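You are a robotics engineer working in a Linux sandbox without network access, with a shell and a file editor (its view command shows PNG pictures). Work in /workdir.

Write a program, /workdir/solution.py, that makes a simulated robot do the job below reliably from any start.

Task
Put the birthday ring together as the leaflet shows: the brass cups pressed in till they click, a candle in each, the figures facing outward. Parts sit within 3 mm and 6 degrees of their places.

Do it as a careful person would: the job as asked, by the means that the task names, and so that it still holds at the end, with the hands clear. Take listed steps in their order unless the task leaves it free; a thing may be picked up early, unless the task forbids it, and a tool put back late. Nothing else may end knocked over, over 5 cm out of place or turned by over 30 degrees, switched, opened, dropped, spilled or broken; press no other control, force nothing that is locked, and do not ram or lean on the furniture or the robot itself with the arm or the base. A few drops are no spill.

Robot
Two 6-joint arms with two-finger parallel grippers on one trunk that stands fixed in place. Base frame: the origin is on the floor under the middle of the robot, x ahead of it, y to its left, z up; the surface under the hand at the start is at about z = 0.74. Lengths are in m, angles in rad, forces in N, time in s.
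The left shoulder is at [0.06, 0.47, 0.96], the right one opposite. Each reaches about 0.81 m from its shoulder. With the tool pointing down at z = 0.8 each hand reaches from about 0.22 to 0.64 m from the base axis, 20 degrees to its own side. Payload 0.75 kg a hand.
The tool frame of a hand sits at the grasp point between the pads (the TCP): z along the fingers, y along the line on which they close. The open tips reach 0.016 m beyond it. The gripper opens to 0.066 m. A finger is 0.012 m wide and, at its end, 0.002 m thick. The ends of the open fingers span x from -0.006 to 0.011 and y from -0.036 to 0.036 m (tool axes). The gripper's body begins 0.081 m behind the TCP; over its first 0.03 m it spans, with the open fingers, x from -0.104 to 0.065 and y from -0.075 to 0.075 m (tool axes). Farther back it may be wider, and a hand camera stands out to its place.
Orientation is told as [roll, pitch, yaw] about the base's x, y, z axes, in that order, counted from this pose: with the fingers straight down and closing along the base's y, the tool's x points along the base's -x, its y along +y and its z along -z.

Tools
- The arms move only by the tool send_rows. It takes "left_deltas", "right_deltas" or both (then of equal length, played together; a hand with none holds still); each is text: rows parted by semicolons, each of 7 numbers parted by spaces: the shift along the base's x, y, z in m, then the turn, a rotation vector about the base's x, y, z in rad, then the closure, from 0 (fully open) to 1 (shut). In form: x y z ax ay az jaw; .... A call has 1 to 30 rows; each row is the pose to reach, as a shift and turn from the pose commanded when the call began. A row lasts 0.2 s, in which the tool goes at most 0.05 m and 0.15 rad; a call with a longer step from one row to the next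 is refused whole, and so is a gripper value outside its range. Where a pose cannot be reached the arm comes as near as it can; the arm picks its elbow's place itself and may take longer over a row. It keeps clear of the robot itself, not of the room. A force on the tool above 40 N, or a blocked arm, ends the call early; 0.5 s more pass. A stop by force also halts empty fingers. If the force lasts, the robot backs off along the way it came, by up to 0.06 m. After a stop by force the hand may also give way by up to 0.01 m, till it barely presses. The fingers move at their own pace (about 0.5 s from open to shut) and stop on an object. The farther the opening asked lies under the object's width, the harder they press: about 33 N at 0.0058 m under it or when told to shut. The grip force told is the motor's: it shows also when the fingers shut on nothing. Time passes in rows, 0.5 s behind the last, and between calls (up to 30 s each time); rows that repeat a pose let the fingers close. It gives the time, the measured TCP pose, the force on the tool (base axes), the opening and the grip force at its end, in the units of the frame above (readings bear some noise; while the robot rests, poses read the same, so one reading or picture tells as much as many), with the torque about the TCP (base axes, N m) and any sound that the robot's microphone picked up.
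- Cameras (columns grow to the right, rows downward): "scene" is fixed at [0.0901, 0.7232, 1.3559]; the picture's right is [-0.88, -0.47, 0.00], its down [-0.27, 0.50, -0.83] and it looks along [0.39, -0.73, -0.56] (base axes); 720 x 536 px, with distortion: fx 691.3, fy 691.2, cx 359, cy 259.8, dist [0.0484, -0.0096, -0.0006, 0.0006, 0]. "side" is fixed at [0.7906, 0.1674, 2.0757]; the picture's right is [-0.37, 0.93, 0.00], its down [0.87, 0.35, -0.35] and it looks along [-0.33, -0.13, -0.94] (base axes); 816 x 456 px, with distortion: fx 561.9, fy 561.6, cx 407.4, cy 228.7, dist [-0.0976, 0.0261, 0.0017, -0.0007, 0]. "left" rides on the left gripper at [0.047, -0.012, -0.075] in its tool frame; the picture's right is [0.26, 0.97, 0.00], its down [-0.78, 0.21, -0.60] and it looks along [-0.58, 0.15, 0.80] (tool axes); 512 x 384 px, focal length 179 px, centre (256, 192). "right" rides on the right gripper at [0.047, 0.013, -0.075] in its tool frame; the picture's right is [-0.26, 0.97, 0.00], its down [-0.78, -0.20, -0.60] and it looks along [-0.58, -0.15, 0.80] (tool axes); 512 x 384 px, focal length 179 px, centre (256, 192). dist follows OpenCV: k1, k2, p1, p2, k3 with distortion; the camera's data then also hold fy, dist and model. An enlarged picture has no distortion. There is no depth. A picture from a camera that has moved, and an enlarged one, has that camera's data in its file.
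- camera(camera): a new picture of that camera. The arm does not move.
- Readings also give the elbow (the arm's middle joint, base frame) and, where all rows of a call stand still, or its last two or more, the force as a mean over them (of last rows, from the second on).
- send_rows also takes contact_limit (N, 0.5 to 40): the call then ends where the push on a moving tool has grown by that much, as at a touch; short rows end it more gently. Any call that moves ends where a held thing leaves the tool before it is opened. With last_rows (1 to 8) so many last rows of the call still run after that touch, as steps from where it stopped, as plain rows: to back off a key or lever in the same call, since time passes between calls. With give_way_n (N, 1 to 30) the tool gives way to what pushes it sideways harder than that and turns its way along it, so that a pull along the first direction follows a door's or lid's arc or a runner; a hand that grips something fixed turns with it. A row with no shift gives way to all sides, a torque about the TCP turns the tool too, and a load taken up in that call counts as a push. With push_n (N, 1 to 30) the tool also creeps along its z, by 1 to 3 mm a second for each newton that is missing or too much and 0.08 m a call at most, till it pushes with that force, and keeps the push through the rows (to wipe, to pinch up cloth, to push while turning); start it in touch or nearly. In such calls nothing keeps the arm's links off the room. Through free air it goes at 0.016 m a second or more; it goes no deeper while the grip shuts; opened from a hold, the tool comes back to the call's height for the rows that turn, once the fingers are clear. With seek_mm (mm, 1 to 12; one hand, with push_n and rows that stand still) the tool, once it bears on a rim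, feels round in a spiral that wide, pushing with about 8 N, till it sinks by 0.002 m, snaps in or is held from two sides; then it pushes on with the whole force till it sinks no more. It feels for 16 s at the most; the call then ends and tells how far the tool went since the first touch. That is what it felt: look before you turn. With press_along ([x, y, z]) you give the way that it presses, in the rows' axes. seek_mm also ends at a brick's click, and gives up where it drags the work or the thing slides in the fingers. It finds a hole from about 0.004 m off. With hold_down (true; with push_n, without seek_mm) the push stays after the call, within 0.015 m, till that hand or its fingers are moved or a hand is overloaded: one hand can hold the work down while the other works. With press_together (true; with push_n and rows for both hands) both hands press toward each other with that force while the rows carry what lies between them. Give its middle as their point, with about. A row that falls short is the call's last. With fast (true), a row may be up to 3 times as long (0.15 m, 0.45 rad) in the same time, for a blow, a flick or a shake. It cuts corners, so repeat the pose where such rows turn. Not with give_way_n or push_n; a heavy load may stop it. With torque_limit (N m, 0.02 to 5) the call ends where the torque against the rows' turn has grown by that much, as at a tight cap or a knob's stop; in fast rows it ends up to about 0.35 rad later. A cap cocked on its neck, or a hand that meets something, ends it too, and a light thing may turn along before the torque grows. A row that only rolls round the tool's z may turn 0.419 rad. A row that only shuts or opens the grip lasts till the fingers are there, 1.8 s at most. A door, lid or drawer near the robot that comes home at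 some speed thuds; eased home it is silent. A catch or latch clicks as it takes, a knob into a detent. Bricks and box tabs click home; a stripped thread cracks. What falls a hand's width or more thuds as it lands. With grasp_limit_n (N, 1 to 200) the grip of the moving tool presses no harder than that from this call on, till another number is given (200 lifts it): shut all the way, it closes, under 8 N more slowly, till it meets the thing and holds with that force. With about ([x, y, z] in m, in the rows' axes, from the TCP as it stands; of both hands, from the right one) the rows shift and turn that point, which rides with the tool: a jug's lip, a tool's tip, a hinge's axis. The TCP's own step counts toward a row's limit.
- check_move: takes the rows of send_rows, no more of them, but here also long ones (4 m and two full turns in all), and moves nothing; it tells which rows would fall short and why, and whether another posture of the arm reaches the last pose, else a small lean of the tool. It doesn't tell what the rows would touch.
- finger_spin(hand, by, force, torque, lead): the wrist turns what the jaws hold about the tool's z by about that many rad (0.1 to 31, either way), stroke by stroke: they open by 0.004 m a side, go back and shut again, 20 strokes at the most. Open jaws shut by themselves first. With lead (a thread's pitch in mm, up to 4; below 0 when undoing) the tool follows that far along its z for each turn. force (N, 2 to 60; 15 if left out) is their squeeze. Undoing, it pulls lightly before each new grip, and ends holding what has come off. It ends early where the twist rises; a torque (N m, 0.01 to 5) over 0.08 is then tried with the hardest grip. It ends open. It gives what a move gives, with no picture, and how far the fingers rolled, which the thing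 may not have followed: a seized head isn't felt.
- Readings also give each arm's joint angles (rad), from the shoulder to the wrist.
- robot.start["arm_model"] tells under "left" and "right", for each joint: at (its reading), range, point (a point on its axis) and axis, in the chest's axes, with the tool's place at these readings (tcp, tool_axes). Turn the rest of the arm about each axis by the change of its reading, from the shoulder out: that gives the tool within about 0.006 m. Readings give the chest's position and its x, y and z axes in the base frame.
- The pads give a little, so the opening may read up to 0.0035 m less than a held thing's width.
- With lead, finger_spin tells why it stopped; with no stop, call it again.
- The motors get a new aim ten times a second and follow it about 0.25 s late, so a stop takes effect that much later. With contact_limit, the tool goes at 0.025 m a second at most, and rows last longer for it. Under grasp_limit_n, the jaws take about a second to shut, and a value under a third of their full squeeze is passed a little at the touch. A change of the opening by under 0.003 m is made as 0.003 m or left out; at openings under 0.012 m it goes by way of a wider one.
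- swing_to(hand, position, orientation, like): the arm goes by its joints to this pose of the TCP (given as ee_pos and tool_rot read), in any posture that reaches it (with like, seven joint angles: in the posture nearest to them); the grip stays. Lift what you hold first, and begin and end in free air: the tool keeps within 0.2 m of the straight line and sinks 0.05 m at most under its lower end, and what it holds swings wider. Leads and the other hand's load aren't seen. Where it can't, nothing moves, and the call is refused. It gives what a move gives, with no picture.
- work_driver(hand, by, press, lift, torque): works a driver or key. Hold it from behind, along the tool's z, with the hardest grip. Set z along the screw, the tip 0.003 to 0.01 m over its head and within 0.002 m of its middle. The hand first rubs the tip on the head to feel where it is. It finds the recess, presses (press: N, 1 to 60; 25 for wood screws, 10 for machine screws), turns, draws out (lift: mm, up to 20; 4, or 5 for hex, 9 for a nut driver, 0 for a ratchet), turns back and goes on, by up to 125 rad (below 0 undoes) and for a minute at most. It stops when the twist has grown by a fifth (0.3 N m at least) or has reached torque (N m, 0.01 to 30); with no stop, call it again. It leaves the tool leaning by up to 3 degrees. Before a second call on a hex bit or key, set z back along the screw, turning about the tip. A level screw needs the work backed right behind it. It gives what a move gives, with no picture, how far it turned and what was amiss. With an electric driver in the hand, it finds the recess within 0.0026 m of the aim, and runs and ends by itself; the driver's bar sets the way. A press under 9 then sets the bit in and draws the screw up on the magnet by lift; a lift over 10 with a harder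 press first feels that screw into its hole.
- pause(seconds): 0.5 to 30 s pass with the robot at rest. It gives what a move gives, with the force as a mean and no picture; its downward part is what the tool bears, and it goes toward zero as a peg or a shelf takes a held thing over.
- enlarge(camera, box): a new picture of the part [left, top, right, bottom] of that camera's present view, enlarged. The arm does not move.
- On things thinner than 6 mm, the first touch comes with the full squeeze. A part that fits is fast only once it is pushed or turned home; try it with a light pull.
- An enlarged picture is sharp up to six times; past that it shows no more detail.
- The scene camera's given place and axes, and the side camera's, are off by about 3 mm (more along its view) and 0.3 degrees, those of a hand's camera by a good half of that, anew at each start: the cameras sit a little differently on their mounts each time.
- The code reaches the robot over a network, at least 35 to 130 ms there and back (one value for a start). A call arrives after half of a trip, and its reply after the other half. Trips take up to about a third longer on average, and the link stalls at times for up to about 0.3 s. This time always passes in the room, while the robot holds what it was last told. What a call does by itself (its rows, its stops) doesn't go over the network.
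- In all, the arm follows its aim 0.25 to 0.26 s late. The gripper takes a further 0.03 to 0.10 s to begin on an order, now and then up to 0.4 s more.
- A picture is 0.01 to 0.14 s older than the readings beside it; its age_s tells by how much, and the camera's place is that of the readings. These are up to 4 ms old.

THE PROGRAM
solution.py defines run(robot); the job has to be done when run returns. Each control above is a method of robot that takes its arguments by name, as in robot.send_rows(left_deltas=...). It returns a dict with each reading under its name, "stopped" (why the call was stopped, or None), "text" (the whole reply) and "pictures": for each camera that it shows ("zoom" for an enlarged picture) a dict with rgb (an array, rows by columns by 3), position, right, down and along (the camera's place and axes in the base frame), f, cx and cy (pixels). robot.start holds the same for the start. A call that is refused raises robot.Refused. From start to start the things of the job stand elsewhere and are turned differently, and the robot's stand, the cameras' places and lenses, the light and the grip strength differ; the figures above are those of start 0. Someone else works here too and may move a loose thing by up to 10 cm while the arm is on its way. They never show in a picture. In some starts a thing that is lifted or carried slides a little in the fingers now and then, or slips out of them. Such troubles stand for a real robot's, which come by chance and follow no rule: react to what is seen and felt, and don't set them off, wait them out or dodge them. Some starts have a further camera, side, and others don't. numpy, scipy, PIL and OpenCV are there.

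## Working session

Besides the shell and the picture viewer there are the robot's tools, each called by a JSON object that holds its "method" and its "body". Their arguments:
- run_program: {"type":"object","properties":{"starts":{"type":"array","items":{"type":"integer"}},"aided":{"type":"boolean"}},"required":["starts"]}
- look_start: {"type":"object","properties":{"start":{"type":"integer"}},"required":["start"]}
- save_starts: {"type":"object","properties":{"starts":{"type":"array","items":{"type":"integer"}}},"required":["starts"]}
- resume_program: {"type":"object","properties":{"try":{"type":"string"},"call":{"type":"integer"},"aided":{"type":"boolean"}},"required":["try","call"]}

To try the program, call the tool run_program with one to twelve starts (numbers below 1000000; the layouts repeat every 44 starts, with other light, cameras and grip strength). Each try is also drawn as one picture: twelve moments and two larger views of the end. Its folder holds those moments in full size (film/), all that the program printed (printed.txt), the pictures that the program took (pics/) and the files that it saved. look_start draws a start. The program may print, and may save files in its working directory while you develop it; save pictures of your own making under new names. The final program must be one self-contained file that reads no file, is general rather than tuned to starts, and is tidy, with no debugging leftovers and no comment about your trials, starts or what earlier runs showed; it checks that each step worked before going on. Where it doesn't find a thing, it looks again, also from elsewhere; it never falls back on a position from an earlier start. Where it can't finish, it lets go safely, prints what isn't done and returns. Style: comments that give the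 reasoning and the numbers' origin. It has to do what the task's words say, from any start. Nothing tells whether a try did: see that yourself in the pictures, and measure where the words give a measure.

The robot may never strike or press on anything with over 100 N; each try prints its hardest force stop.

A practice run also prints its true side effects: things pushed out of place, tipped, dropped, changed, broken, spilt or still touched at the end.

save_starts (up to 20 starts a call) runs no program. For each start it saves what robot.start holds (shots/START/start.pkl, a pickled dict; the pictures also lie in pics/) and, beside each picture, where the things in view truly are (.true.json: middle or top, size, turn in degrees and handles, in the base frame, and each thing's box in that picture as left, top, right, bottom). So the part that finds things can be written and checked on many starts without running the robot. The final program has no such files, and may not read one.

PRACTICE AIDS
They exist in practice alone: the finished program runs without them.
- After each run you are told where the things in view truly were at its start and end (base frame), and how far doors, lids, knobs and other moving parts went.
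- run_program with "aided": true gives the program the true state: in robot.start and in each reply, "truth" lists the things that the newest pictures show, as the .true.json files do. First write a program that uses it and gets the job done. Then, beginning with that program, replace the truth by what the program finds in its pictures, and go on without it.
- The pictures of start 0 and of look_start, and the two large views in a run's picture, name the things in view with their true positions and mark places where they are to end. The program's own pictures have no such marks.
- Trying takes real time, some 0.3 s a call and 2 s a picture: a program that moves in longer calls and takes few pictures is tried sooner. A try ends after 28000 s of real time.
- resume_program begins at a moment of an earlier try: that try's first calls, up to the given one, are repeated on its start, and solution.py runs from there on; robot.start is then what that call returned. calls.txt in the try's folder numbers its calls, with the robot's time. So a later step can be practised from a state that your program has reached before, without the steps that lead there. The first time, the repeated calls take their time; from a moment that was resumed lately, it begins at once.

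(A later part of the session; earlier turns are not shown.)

{"method": "run_program", "body": {"starts": [277,282,288,271,278,274,280,306,307,265,272,301], "aided": true}}

```text
start 277: the program ran to its end; ended at 1084 s after 750 calls; force stops 0; side effects: none; picture: runs/056_start277/film.png
truly, at the start (base frame, m): ring quarter middle [0.579, 0.114, 0.749], turned 104.0 degrees; ring quarter middle [0.445, 0.025, 0.749], turned 125.0 degrees; ring quarter middle [0.36, 0.299, 0.749], turned -92.0 degrees; ring quarter middle [0.5, 0.348, 0.749], turned -95.0 degrees; birthday candle middle [0.605, -0.118, 0.785], turned 177.0 degrees; birthday candle middle [0.603, -0.157, 0.785], turned 177.0 degrees; birthday candle middle [0.602, -0.196, 0.785], turned 177.0 degrees; birthday candle middle [0.6, -0.235, 0.785], turned 177.0 degrees; birthday candle middle [0.598, -0.274, 0.785], turned 177.0 degrees; heart figure middle [0.376, -0.265, 0.764], turned -151.0 degrees; flower figure middle [0.444, -0.234, 0.768], turned 112.0 degrees; five figure middle [0.382, -0.19, 0.771], turned 74.0 degrees; brass candle cup middle [0.434, -0.294, 0.752], turned -131.0 degrees; brass candle cup middle [0.453, -0.084, 0.752], turned -174.0 degrees; brass candle cup middle [0.33, 0.038, 0.752], turned -81.0 degrees; brass candle cup middle [0.384, -0.1, 0.752], turned -110.0 degrees
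truly, at the end (base frame, m): ring quarter middle [0.336, -0.01, 0.749], turned 90.0 degrees; ring quarter middle [0.409, -0.084, 0.749], turned 180.0 degrees; ring quarter middle [0.484, -0.011, 0.749], turned -90.0 degrees; ring quarter middle [0.411, 0.064, 0.749], turned 0.0 degrees; birthday candle middle [0.334, 0.022, 0.798], turned -48.0 degrees; birthday candle middle [0.378, -0.086, 0.798], turned 164.0 degrees; birthday candle middle [0.441, -0.087, 0.798], turned 119.0 degrees; birthday candle middle [0.487, 0.021, 0.798], turned -102.0 degrees; birthday candle middle [0.442, 0.066, 0.798], turned -165.0 degrees; heart figure middle [0.379, 0.067, 0.771], turned 22.0 degrees; flower figure middle [0.334, -0.041, 0.775], turned 112.0 degrees; five figure middle [0.486, -0.042, 0.778], turned 67.0 degrees; brass candle cup middle [0.441, -0.087, 0.761], turned 152.0 degrees; brass candle cup middle [0.378, -0.086, 0.761], turned -119.0 degrees; brass candle cup middle [0.487, 0.021, 0.761], turned 134.0 degrees; brass candle cup middle [0.334, 0.022, 0.761], turned -118.0 degrees
undone 0

start 282: the program ran to its end; ended at 1028 s after 706 calls; force stops 1, the hardest at 40 N; side effects: none; picture: runs/056_start282/film.png
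truly, at the start (base frame, m): ring quarter middle [0.513, 0.106, 0.749], turned 61.0 degrees; ring quarter middle [0.594, 0.302, 0.749], turned -113.0 degrees; ring quarter middle [0.338, 0.322, 0.749], turned 52.0 degrees; ring quarter middle [0.472, 0.351, 0.749], turned -79.0 degrees; birthday candle middle [0.61, -0.07, 0.785], turned 174.0 degrees; birthday candle middle [0.606, -0.108, 0.785], turned 174.0 degrees; birthday candle middle [0.602, -0.147, 0.785], turned 174.0 degrees; birthday candle middle [0.598, -0.186, 0.785], turned 174.0 degrees; birthday candle middle [0.594, -0.225, 0.785], turned 174.0 degrees; heart figure middle [0.351, -0.135, 0.764], turned 25.0 degrees; flower figure middle [0.398, -0.199, 0.768], turned -110.0 degrees; five figure middle [0.69, -0.186, 0.771], turned -177.0 degrees; brass candle cup middle [0.347, 0.127, 0.752], turned 90.0 degrees; brass candle cup middle [0.406, 0.06, 0.752], turned 162.0 degrees; brass candle cup middle [0.465, 0.238, 0.752], turned 53.0 degrees; brass candle cup middle [0.444, -0.119, 0.752], turned 95.0 degrees
truly, at the end (base frame, m): ring quarter middle [0.33, 0.036, 0.749], turned 89.0 degrees; ring quarter middle [0.401, -0.04, 0.749], turned 179.0 degrees; ring quarter middle [0.477, 0.033, 0.749], turned -91.0 degrees; ring quarter middle [0.405, 0.108, 0.749], turned -1.0 degrees; birthday candle middle [0.328, 0.068, 0.798], turned -76.0 degrees; birthday candle middle [0.37, -0.041, 0.798], turned -44.0 degrees; birthday candle middle [0.433, -0.043, 0.798], turned -59.0 degrees; birthday candle middle [0.481, 0.064, 0.798], turned -106.0 degrees; birthday candle middle [0.437, 0.11, 0.798], turned -104.0 degrees; heart figure middle [0.374, 0.11, 0.771], turned 22.0 degrees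; flower figure middle [0.327, 0.005, 0.775], turned -69.0 degrees; five figure middle [0.479, 0.001, 0.778], turned 66.0 degrees; brass candle cup middle [0.481, 0.064, 0.761], turned 103.0 degrees; brass candle cup middle [0.328, 0.068, 0.761], turned 150.0 degrees; brass candle cup middle [0.437, 0.109, 0.761], turned 38.0 degrees; brass candle cup middle [0.37, -0.041, 0.761], turned 98.0 degrees
undone 0

start 288: the program ran to its end; ended at 1097 s after 740 calls; force stops 0; side effects: none; picture: runs/056_start288/film.png
truly, at the start (base frame, m): ring quarter middle [0.56, -0.003, 0.749], turned 44.0 degrees; ring quarter middle [0.613, 0.18, 0.749], turned -107.0 degrees; ring quarter middle [0.39, -0.031, 0.749], turned -40.0 degrees; ring quarter middle [0.394, 0.157, 0.749], turned -85.0 degrees; birthday candle middle [0.622, -0.177, 0.785], turned -175.0 degrees; birthday candle middle [0.625, -0.216, 0.785], turned -175.0 degrees; birthday candle middle [0.629, -0.255, 0.785], turned -175.0 degrees; birthday candle middle [0.632, -0.293, 0.785], turned -175.0 degrees; birthday candle middle [0.636, -0.332, 0.785], turned -175.0 degrees; heart figure middle [0.57, -0.279, 0.75], turned 70.0 degrees; flower figure middle [0.522, -0.124, 0.768], turned -96.0 degrees; five figure middle [0.398, -0.187, 0.771], turned -4.0 degrees; brass candle cup middle [0.382, -0.241, 0.752], turned 49.0 degrees; brass candle cup middle [0.443, -0.151, 0.752], turned -64.0 degrees; brass candle cup middle [0.445, -0.218, 0.752], turned 75.0 degrees; brass candle cup middle [0.335, -0.173, 0.752], turned 30.0 degrees
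truly, at the end (base frame, m): ring quarter middle [0.342, -0.063, 0.749], turned 119.0 degrees; ring quarter middle [0.442, -0.092, 0.749], turned -151.0 degrees; ring quarter middle [0.471, 0.008, 0.749], turned -61.0 degrees; ring quarter middle [0.371, 0.037, 0.749], turned 29.0 degrees; birthday candle middle [0.325, -0.037, 0.798], turned -4.0 degrees; birthday candle middle [0.416, -0.109, 0.798], turned -15.0 degrees; birthday candle middle [0.471, -0.079, 0.798], turned -46.0 degrees; birthday candle middle [0.458, 0.037, 0.798], turned -96.0 degrees; birthday candle middle [0.398, 0.055, 0.798], turned -145.0 degrees; heart figure middle [0.342, 0.025, 0.771], turned -129.0 degrees; flower figure middle [0.356, -0.092, 0.775], turned -39.0 degrees; five figure middle [0.488, -0.018, 0.778], turned 97.0 degrees; brass candle cup middle [0.458, 0.037, 0.761], turned -49.0 degrees; brass candle cup middle [0.416, -0.109, 0.761], turned -105.0 degrees; brass candle cup middle [0.471, -0.079, 0.761], turned 162.0 degrees; brass candle cup middle [0.325, -0.037, 0.761], turned 92.0 degrees
undone 0

start 271: the program ran to its end; ended at 864 s after 616 calls; force stops 2, the hardest at 40 N; side effects: none; picture: runs/056_start271/film.png
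truly, at the start (base frame, m): ring quarter middle [0.536, -0.005, 0.749], turned 82.0 degrees; ring quarter middle [0.594, 0.185, 0.749], turned -99.0 degrees; ring quarter middle [0.361, 0.167, 0.749], turned -82.0 degrees; ring quarter middle [0.474, 0.174, 0.749], turned -93.0 degrees; birthday candle middle [0.632, -0.198, 0.785], turned 178.0 degrees; birthday candle middle [0.63, -0.237, 0.785], turned 178.0 degrees; birthday candle middle [0.629, -0.276, 0.785], turned 178.0 degrees; birthday candle middle [0.627, -0.315, 0.785], turned 178.0 degrees; birthday candle middle [0.626, -0.354, 0.785], turned 178.0 degrees; heart figure middle [0.568, -0.305, 0.764], turned 121.0 degrees; flower figure middle [0.545, -0.135, 0.768], turned 15.0 degrees; five figure middle [0.442, -0.27, 0.771], turned -47.0 degrees; brass candle cup middle [0.387, -0.055, 0.752], turned -79.0 degrees; brass candle cup middle [0.341, -0.209, 0.752], turned 79.0 degrees; brass candle cup middle [0.39, -0.268, 0.752], turned 9.0 degrees; brass candle cup middle [0.4, 0.046, 0.752], turned -15.0 degrees
truly, at the end (base frame, m): ring quarter middle [0.414, -0.159, 0.749], turned 179.0 degrees; ring quarter middle [0.49, -0.087, 0.749], turned -92.0 degrees; ring quarter middle [0.419, -0.011, 0.749], turned -1.0 degrees; ring quarter middle [0.343, -0.083, 0.749], turned 88.0 degrees; birthday candle middle [0.383, -0.161, 0.798], turned 108.0 degrees; birthday candle middle [0.492, -0.119, 0.798], turned -100.0 degrees; birthday candle middle [0.494, -0.055, 0.798], turned -147.0 degrees; birthday candle middle [0.388, -0.008, 0.798], turned -86.0 degrees; birthday candle middle [0.342, -0.052, 0.798], turned -146.0 degrees; heart figure middle [0.339, -0.114, 0.771], turned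 -70.0 degrees; flower figure middle [0.446, -0.162, 0.775], turned 21.0 degrees; five figure middle [0.451, -0.009, 0.778], turned 157.0 degrees; brass candle cup middle [0.388, -0.008, 0.761], turned 6.0 degrees; brass candle cup middle [0.383, -0.16, 0.761], turned 79.0 degrees; brass candle cup middle [0.492, -0.119, 0.761], turned 15.0 degrees; brass candle cup middle [0.494, -0.056, 0.761], turned -29.0 degrees
undone 0

start 278: the program ran to its end; ended at 1154 s after 797 calls; force stops 1, the hardest at 40 N; side effects: none; picture: runs/056_start278/film.png
truly, at the start (base frame, m): ring quarter middle [0.561, 0.022, 0.749], turned -3.0 degrees; ring quarter middle [0.586, 0.234, 0.749], turned 102.0 degrees; ring quarter middle [0.36, 0.163, 0.749], turned -121.0 degrees; ring quarter middle [0.485, 0.254, 0.749], turned -86.0 degrees; birthday candle middle [0.585, -0.115, 0.785], turned -168.0 degrees; birthday candle middle [0.593, -0.153, 0.785], turned -168.0 degrees; birthday candle middle [0.601, -0.191, 0.785], turned -168.0 degrees; birthday candle middle [0.61, -0.23, 0.785], turned -168.0 degrees; birthday candle middle [0.618, -0.268, 0.785], turned -168.0 degrees; heart figure middle [0.335, -0.087, 0.764], turned 87.0 degrees; flower figure middle [0.444, -0.038, 0.768], turned -165.0 degrees; five figure middle [0.434, -0.225, 0.771], turned -43.0 degrees; brass candle cup middle [0.459, -0.284, 0.752], turned -75.0 degrees; brass candle cup middle [0.391, -0.312, 0.752], turned -17.0 degrees; brass candle cup middle [0.563, 0.117, 0.752], turned -138.0 degrees; brass candle cup middle [0.34, -0.216, 0.752], turned 168.0 degrees
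truly, at the end (base frame, m): ring quarter middle [0.363, -0.005, 0.749], turned 30.0 degrees; ring quarter middle [0.336, -0.105, 0.749], turned 120.0 degrees; ring quarter middle [0.437, -0.132, 0.749], turned -150.0 degrees; ring quarter middle [0.464, -0.032, 0.749], turned -60.0 degrees; birthday candle middle [0.389, 0.013, 0.798], turned -56.0 degrees; birthday candle middle [0.318, -0.079, 0.798], turned 24.0 degrees; birthday candle middle [0.35, -0.134, 0.798], turned -101.0 degrees; birthday candle middle [0.465, -0.119, 0.798], turned -100.0 degrees; birthday candle middle [0.482, -0.058, 0.798], turned -135.0 degrees; heart figure middle [0.451, -0.004, 0.771], turned 143.0 degrees; flower figure middle [0.334, -0.019, 0.775], turned 50.0 degrees; five figure middle [0.411, -0.15, 0.778], turned 7.0 degrees; brass candle cup middle [0.466, -0.119, 0.761], turned -7.0 degrees; brass candle cup middle [0.35, -0.134, 0.761], turned 32.0 degrees; brass candle cup middle [0.389, 0.013, 0.761], turned -121.0 degrees; brass candle cup middle [0.318, -0.079, 0.761], turned 175.0 degrees
undone 0

start 274: the program ran to its end; ended at 1210 s after 748 calls; force stops 0; side effects: none; picture: runs/056_start274/film.png
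truly, at the start (base frame, m): ring quarter middle [0.518, 0.095, 0.749], turned -62.0 degrees; ring quarter middle [0.534, 0.281, 0.749], turned 5.0 degrees; ring quarter middle [0.342, 0.025, 0.749], turned 150.0 degrees; ring quarter middle [0.372, 0.257, 0.749], turned -57.0 degrees; birthday candle middle [0.559, -0.135, 0.785], turned -175.0 degrees; birthday candle middle [0.562, -0.174, 0.785], turned -175.0 degrees; birthday candle middle [0.566, -0.212, 0.785], turned -175.0 degrees; birthday candle middle [0.569, -0.251, 0.785], turned -175.0 degrees; birthday candle middle [0.573, -0.29, 0.785], turned -175.0 degrees; heart figure middle [0.722, -0.274, 0.764], turned 148.0 degrees; flower figure middle [0.39, -0.278, 0.749], turned -83.0 degrees; five figure middle [0.362, -0.141, 0.771], turned 3.0 degrees; brass candle cup middle [0.486, -0.064, 0.752], turned 70.0 degrees; brass candle cup middle [0.287, -0.144, 0.752], turned 169.0 degrees; brass candle cup middle [0.33, -0.284, 0.752], turned 152.0 degrees; brass candle cup middle [0.252, -0.273, 0.752], turned 73.0 degrees
truly, at the end (base frame, m): ring quarter middle [0.428, -0.023, 0.749], turned -121.0 degrees; ring quarter middle [0.404, 0.079, 0.749], turned -32.0 degrees; ring quarter middle [0.302, 0.055, 0.749], turned 58.0 degrees; ring quarter middle [0.327, -0.047, 0.749], turned 148.0 degrees; birthday candle middle [0.414, -0.051, 0.798], turned -107.0 degrees; birthday candle middle [0.432, 0.065, 0.798], turned -93.0 degrees; birthday candle middle [0.378, 0.098, 0.798], turned -72.0 degrees; birthday candle middle [0.284, 0.03, 0.798], turned 163.0 degrees; birthday candle middle [0.299, -0.032, 0.798], turned -136.0 degrees; heart figure middle [0.352, -0.065, 0.771], turned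 171.0 degrees; flower figure middle [0.446, 0.003, 0.775], turned -99.0 degrees; five figure middle [0.317, 0.083, 0.778], turned -145.0 degrees; brass candle cup middle [0.414, -0.051, 0.761], turned -47.0 degrees; brass candle cup middle [0.432, 0.065, 0.761], turned -45.0 degrees; brass candle cup middle [0.299, -0.032, 0.761], turned -146.0 degrees; brass candle cup middle [0.284, 0.029, 0.761], turned -149.0 degrees
undone 0

start 280: the program ran to its end; ended at 1017 s after 715 calls; force stops 0; side effects: none; picture: runs/056_start280/film.png
truly, at the start (base frame, m): ring quarter middle [0.497, 0.093, 0.749], turned 168.0 degrees; ring quarter middle [0.605, 0.294, 0.749], turned 92.0 degrees; ring quarter middle [0.369, 0.278, 0.749], turned -93.0 degrees; ring quarter middle [0.489, 0.314, 0.749], turned -75.0 degrees; birthday candle middle [0.621, -0.106, 0.785], turned 175.0 degrees; birthday candle middle [0.617, -0.145, 0.785], turned 175.0 degrees; birthday candle middle [0.614, -0.184, 0.785], turned 175.0 degrees; birthday candle middle [0.611, -0.223, 0.785], turned 175.0 degrees; birthday candle middle [0.608, -0.262, 0.785], turned 175.0 degrees; heart figure middle [0.424, -0.008, 0.764], turned 151.0 degrees; flower figure middle [0.346, -0.19, 0.768], turned 134.0 degrees; five figure middle [0.534, -0.018, 0.771], turned 42.0 degrees; brass candle cup middle [0.356, 0.038, 0.752], turned 2.0 degrees; brass candle cup middle [0.483, 0.201, 0.752], turned -103.0 degrees; brass candle cup middle [0.406, -0.265, 0.752], turned 160.0 degrees; brass candle cup middle [0.308, -0.25, 0.752], turned 127.0 degrees
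truly, at the end (base frame, m): ring quarter middle [0.404, 0.053, 0.749], turned 1.0 degrees; ring quarter middle [0.331, -0.022, 0.749], turned 91.0 degrees; ring quarter middle [0.406, -0.094, 0.749], turned -179.0 degrees; ring quarter middle [0.479, -0.02, 0.749], turned -90.0 degrees; birthday candle middle [0.436, 0.056, 0.798], turned -162.0 degrees; birthday candle middle [0.329, 0.01, 0.798], turned -40.0 degrees; birthday candle middle [0.329, -0.053, 0.798], turned -36.0 degrees; birthday candle middle [0.438, -0.097, 0.798], turned -112.0 degrees; birthday candle middle [0.482, -0.051, 0.798], turned -161.0 degrees; heart figure middle [0.482, 0.011, 0.771], turned -67.0 degrees; flower figure middle [0.373, 0.055, 0.775], turned -155.0 degrees; five figure middle [0.374, -0.097, 0.778], turned -22.0 degrees; brass candle cup middle [0.436, 0.056, 0.761], turned -14.0 degrees; brass candle cup middle [0.482, -0.051, 0.761], turned 160.0 degrees; brass candle cup middle [0.437, -0.096, 0.761], turned 176.0 degrees; brass candle cup middle [0.329, -0.053, 0.761], turned 133.0 degrees
undone 0

start 306: the program ran to its end; ended at 1051 s after 759 calls; force stops 0; side effects: none; picture: runs/056_start306/film.png
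truly, at the start (base frame, m): ring quarter middle [0.527, 0.035, 0.749], turned -37.0 degrees; ring quarter middle [0.529, 0.208, 0.749], turned -78.0 degrees; ring quarter middle [0.334, 0.227, 0.749], turned -85.0 degrees; ring quarter middle [0.428, 0.209, 0.749], turned -86.0 degrees; birthday candle middle [0.534, -0.174, 0.785], turned -171.0 degrees; birthday candle middle [0.541, -0.212, 0.785], turned -171.0 degrees; birthday candle middle [0.547, -0.251, 0.785], turned -171.0 degrees; birthday candle middle [0.553, -0.289, 0.785], turned -171.0 degrees; birthday candle middle [0.559, -0.328, 0.785], turned -171.0 degrees; heart figure middle [0.324, -0.182, 0.764], turned 106.0 degrees; flower figure middle [0.58, -0.08, 0.768], turned -163.0 degrees; five figure middle [0.691, -0.258, 0.771], turned 165.0 degrees; brass candle cup middle [0.351, 0.108, 0.752], turned 111.0 degrees; brass candle cup middle [0.298, 0.039, 0.752], turned 103.0 degrees; brass candle cup middle [0.396, -0.122, 0.752], turned -131.0 degrees; brass candle cup middle [0.364, -0.032, 0.752], turned -117.0 degrees
truly, at the end (base frame, m): ring quarter middle [0.427, -0.037, 0.749], turned -91.0 degrees; ring quarter middle [0.354, 0.038, 0.749], turned -1.0 degrees; ring quarter middle [0.279, -0.034, 0.749], turned 89.0 degrees; ring quarter middle [0.351, -0.109, 0.749], turned 179.0 degrees; birthday candle middle [0.429, -0.068, 0.798], turned 152.0 degrees; birthday candle middle [0.385, 0.04, 0.798], turned -74.0 degrees; birthday candle middle [0.322, 0.041, 0.798], turned -32.0 degrees; birthday candle middle [0.276, -0.066, 0.798], turned 153.0 degrees; birthday candle middle [0.32, -0.111, 0.798], turned -134.0 degrees; heart figure middle [0.383, -0.112, 0.771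], turned 22.0 degrees; flower figure middle [0.43, -0.006, 0.775], turned -69.0 degrees; five figure middle [0.277, -0.003, 0.778], turned -113.0 degrees; brass candle cup middle [0.385, 0.04, 0.761], turned 114.0 degrees; brass candle cup middle [0.276, -0.066, 0.761], turned 136.0 degrees; brass candle cup middle [0.32, -0.111, 0.761], turned -104.0 degrees; brass candle cup middle [0.322, 0.041, 0.761], turned -90.0 degrees
undone 0

start 307: the program ran to its end; ended at 1160 s after 815 calls; force stops 0; side effects: none; picture: runs/056_start307/film.png
truly, at the start (base frame, m): ring quarter middle [0.59, -0.031, 0.749], turned -77.0 degrees; ring quarter middle [0.585, 0.183, 0.749], turned 76.0 degrees; ring quarter middle [0.401, -0.059, 0.749], turned 87.0 degrees; ring quarter middle [0.427, 0.198, 0.749], turned 142.0 degrees; birthday candle middle [0.586, -0.214, 0.785], turned -172.0 degrees; birthday candle middle [0.591, -0.253, 0.785], turned -172.0 degrees; birthday candle middle [0.597, -0.292, 0.785], turned -172.0 degrees; birthday candle middle [0.602, -0.33, 0.785], turned -172.0 degrees; birthday candle middle [0.608, -0.369, 0.785], turned -172.0 degrees; heart figure middle [0.417, -0.204, 0.764], turned 180.0 degrees; flower figure middle [0.613, -0.157, 0.768], turned -149.0 degrees; five figure middle [0.508, -0.008, 0.771], turned 144.0 degrees; brass candle cup middle [0.318, -0.124, 0.752], turned 115.0 degrees; brass candle cup middle [0.493, -0.088, 0.752], turned 82.0 degrees; brass candle cup middle [0.424, -0.253, 0.752], turned -88.0 degrees; brass candle cup middle [0.399, -0.346, 0.752], turned -107.0 degrees
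truly, at the end (base frame, m): ring quarter middle [0.413, -0.162, 0.749], turned -179.0 degrees; ring quarter middle [0.487, -0.087, 0.749], turned -90.0 degrees; ring quarter middle [0.412, -0.013, 0.749], turned 1.0 degrees; ring quarter middle [0.339, -0.088, 0.749], turned 90.0 degrees; birthday candle middle [0.382, -0.164, 0.798], turned 93.0 degrees; birthday candle middle [0.489, -0.119, 0.798], turned 137.0 degrees; birthday candle middle [0.489, -0.055, 0.798], turned -56.0 degrees; birthday candle middle [0.381, -0.011, 0.798], turned -54.0 degrees; birthday candle middle [0.337, -0.057, 0.798], turned -116.0 degrees; heart figure middle [0.337, -0.12, 0.771], turned -69.0 degrees; flower figure middle [0.445, -0.164, 0.775], turned 22.0 degrees; five figure middle [0.444, -0.01, 0.778], turned 158.0 degrees; brass candle cup middle [0.489, -0.055, 0.761], turned 150.0 degrees; brass candle cup middle [0.381, -0.164, 0.761], turned 78.0 degrees; brass candle cup middle [0.489, -0.118, 0.761], turned -96.0 degrees; brass candle cup middle [0.337, -0.057, 0.761], turned -90.0 degrees
undone 0

start 265: the program ran to its end; ended at 1088 s after 762 calls; force stops 0; side effects: none; picture: runs/056_start265/film.png
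truly, at the start (base frame, m): ring quarter middle [0.323, 0.025, 0.749], turned 86.0 degrees; ring quarter middle [0.508, 0.037, 0.749], turned -90.0 degrees; ring quarter middle [0.325, 0.204, 0.749], turned -84.0 degrees; ring quarter middle [0.52, 0.188, 0.749], turned -169.0 degrees; birthday candle middle [0.575, -0.204, 0.785], turned 180.0 degrees; birthday candle middle [0.575, -0.243, 0.785], turned 180.0 degrees; birthday candle middle [0.575, -0.282, 0.785], turned 180.0 degrees; birthday candle middle [0.575, -0.321, 0.785], turned 180.0 degrees; birthday candle middle [0.575, -0.36, 0.785], turned 180.0 degrees; heart figure middle [0.364, -0.174, 0.764], turned 70.0 degrees; flower figure middle [0.348, -0.241, 0.768], turned 80.0 degrees; five figure middle [0.386, -0.116, 0.771], turned 49.0 degrees; brass candle cup middle [0.255, -0.01, 0.752], turned 93.0 degrees; brass candle cup middle [0.505, -0.137, 0.752], turned -15.0 degrees; brass candle cup middle [0.444, 0.007, 0.752], turned -172.0 degrees; brass candle cup middle [0.717, -0.355, 0.752], turned 82.0 degrees
truly, at the end (base frame, m): ring quarter middle [0.398, -0.035, 0.749], turned -146.0 degrees; ring quarter middle [0.419, 0.067, 0.749], turned -56.0 degrees; ring quarter middle [0.317, 0.087, 0.749], turned 34.0 degrees; ring quarter middle [0.296, -0.015, 0.749], turned 124.0 degrees; birthday candle middle [0.374, -0.055, 0.798], turned -71.0 degrees; birthday candle middle [0.438, 0.042, 0.798], turned -77.0 degrees; birthday candle middle [0.403, 0.095, 0.798], turned -91.0 degrees; birthday candle middle [0.289, 0.072, 0.798], turned -52.0 degrees; birthday candle middle [0.277, 0.01, 0.798], turned -125.0 degrees; heart figure middle [0.312, -0.042, 0.771], turned 146.0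 degrees; flower figure middle [0.426, -0.019, 0.775], turned 56.0 degrees; five figure middle [0.341, 0.107, 0.778], turned -167.0 degrees; brass candle cup middle [0.374, -0.055, 0.761], turned 170.0 degrees; brass candle cup middle [0.438, 0.042, 0.761], turned 94.0 degrees; brass candle cup middle [0.289, 0.072, 0.761], turned -130.0 degrees; brass candle cup middle [0.277, 0.01, 0.761], turned -133.0 degrees
undone 0

start 272: the program ran to its end; ended at 1151 s after 808 calls; force stops 0; side effects: none; picture: runs/056_start272/film.png
truly, at the start (base frame, m): ring quarter middle [0.488, 0.204, 0.749], turned 93.0 degrees; ring quarter middle [0.545, 0.389, 0.749], turned 4.0 degrees; ring quarter middle [0.343, 0.243, 0.749], turned 179.0 degrees; ring quarter middle [0.308, 0.136, 0.749], turned -160.0 degrees; birthday candle middle [0.525, -0.054, 0.785], turned 180.0 degrees; birthday candle middle [0.525, -0.093, 0.785], turned 180.0 degrees; birthday candle middle [0.525, -0.132, 0.785], turned 180.0 degrees; birthday candle middle [0.525, -0.171, 0.785], turned 180.0 degrees; birthday candle middle [0.525, -0.21, 0.785], turned 180.0 degrees; heart figure middle [0.544, 0.013, 0.764], turned 6.0 degrees; flower figure middle [0.352, -0.103, 0.768], turned -29.0 degrees; five figure middle [0.224, -0.071, 0.771], turned 142.0 degrees; brass candle cup middle [0.453, 0.075, 0.752], turned 171.0 degrees; brass candle cup middle [0.31, -0.015, 0.752], turned 157.0 degrees; brass candle cup middle [0.674, -0.18, 0.752], turned -32.0 degrees; brass candle cup middle [0.37, 0.024, 0.752], turned 85.0 degrees
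truly, at the end (base frame, m): ring quarter middle [0.246, 0.089, 0.749], turned 58.0 degrees; ring quarter middle [0.272, -0.012, 0.749], turned 149.0 degrees; ring quarter middle [0.374, 0.013, 0.749], turned -122.0 degrees; ring quarter middle [0.349, 0.114, 0.749], turned -31.0 degrees; birthday candle middle [0.261, 0.117, 0.798], turned 154.0 degrees; birthday candle middle [0.244, 0.002, 0.798], turned 174.0 degrees; birthday candle middle [0.297, -0.031, 0.798], turned 172.0 degrees; birthday candle middle [0.393, 0.039, 0.798], turned 136.0 degrees; birthday candle middle [0.377, 0.1, 0.798], turned 153.0 degrees; heart figure middle [0.323, 0.132, 0.771], turned -8.0 degrees; flower figure middle [0.228, 0.063, 0.775], turned -99.0 degrees; five figure middle [0.359, -0.015, 0.778], turned 35.0 degrees; brass candle cup middle [0.298, -0.03, 0.761], turned 141.0 degrees; brass candle cup middle [0.393, 0.039, 0.761], turned 154.0 degrees; brass candle cup middle [0.377, 0.1, 0.761], turned 15.0 degrees; brass candle cup middle [0.261, 0.117, 0.761], turned 77.0 degrees
undone 0

start 301: the program ran to its end; ended at 1067 s after 756 calls; force stops 0; side effects: none; picture: runs/056_start301/film.png
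truly, at the start (base frame, m): ring quarter middle [0.281, -0.272, 0.749], turned 2.0 degrees; ring quarter middle [0.492, 0.175, 0.749], turned -65.0 degrees; ring quarter middle [0.351, 0.188, 0.749], turned 83.0 degrees; ring quarter middle [0.353, 0.012, 0.749], turned -95.0 degrees; birthday candle middle [0.526, -0.208, 0.785], turned -179.0 degrees; birthday candle middle [0.527, -0.247, 0.785], turned -179.0 degrees; birthday candle middle [0.528, -0.286, 0.785], turned -179.0 degrees; birthday candle middle [0.528, -0.325, 0.785], turned -179.0 degrees; birthday candle middle [0.529, -0.364, 0.785], turned -179.0 degrees; heart figure middle [0.523, -0.142, 0.764], turned 103.0 degrees; flower figure middle [0.346, -0.122, 0.768], turned 12.0 degrees; five figure middle [0.457, -0.147, 0.771], turned -64.0 degrees; brass candle cup middle [0.267, 0.014, 0.752], turned 77.0 degrees; brass candle cup middle [0.233, 0.077, 0.752], turned -38.0 degrees; brass candle cup middle [0.453, -0.037, 0.752], turned 76.0 degrees; brass candle cup middle [0.543, -0.008, 0.752], turned -16.0 degrees
truly, at the end (base frame, m): ring quarter middle [0.458, -0.034, 0.749], turned -117.0 degrees; ring quarter middle [0.427, 0.065, 0.749], turned -27.0 degrees; ring quarter middle [0.327, 0.034, 0.749], turned 63.0 degrees; ring quarter middle [0.359, -0.066, 0.749], turned 153.0 degrees; birthday candle middle [0.446, -0.063, 0.798], turned -49.0 degrees; birthday candle middle [0.456, 0.053, 0.798], turned -55.0 degrees; birthday candle middle [0.4, 0.082, 0.798], turned -46.0 degrees; birthday candle middle [0.311, 0.007, 0.798], turned 162.0 degrees; birthday candle middle [0.33, -0.054, 0.798], turned -122.0 degrees; heart figure middle [0.386, -0.082, 0.771], turned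 176.0 degrees; flower figure middle [0.475, -0.007, 0.775], turned -95.0 degrees; five figure middle [0.34, 0.063, 0.778], turned -139.0 degrees; brass candle cup middle [0.456, 0.053, 0.761], turned -164.0 degrees; brass candle cup middle [0.4, 0.082, 0.761], turned 92.0 degrees; brass candle cup middle [0.33, -0.054, 0.761], turned 89.0 degrees; brass candle cup middle [0.446, -0.063, 0.761], turned -64.0 degrees
undone 0
```

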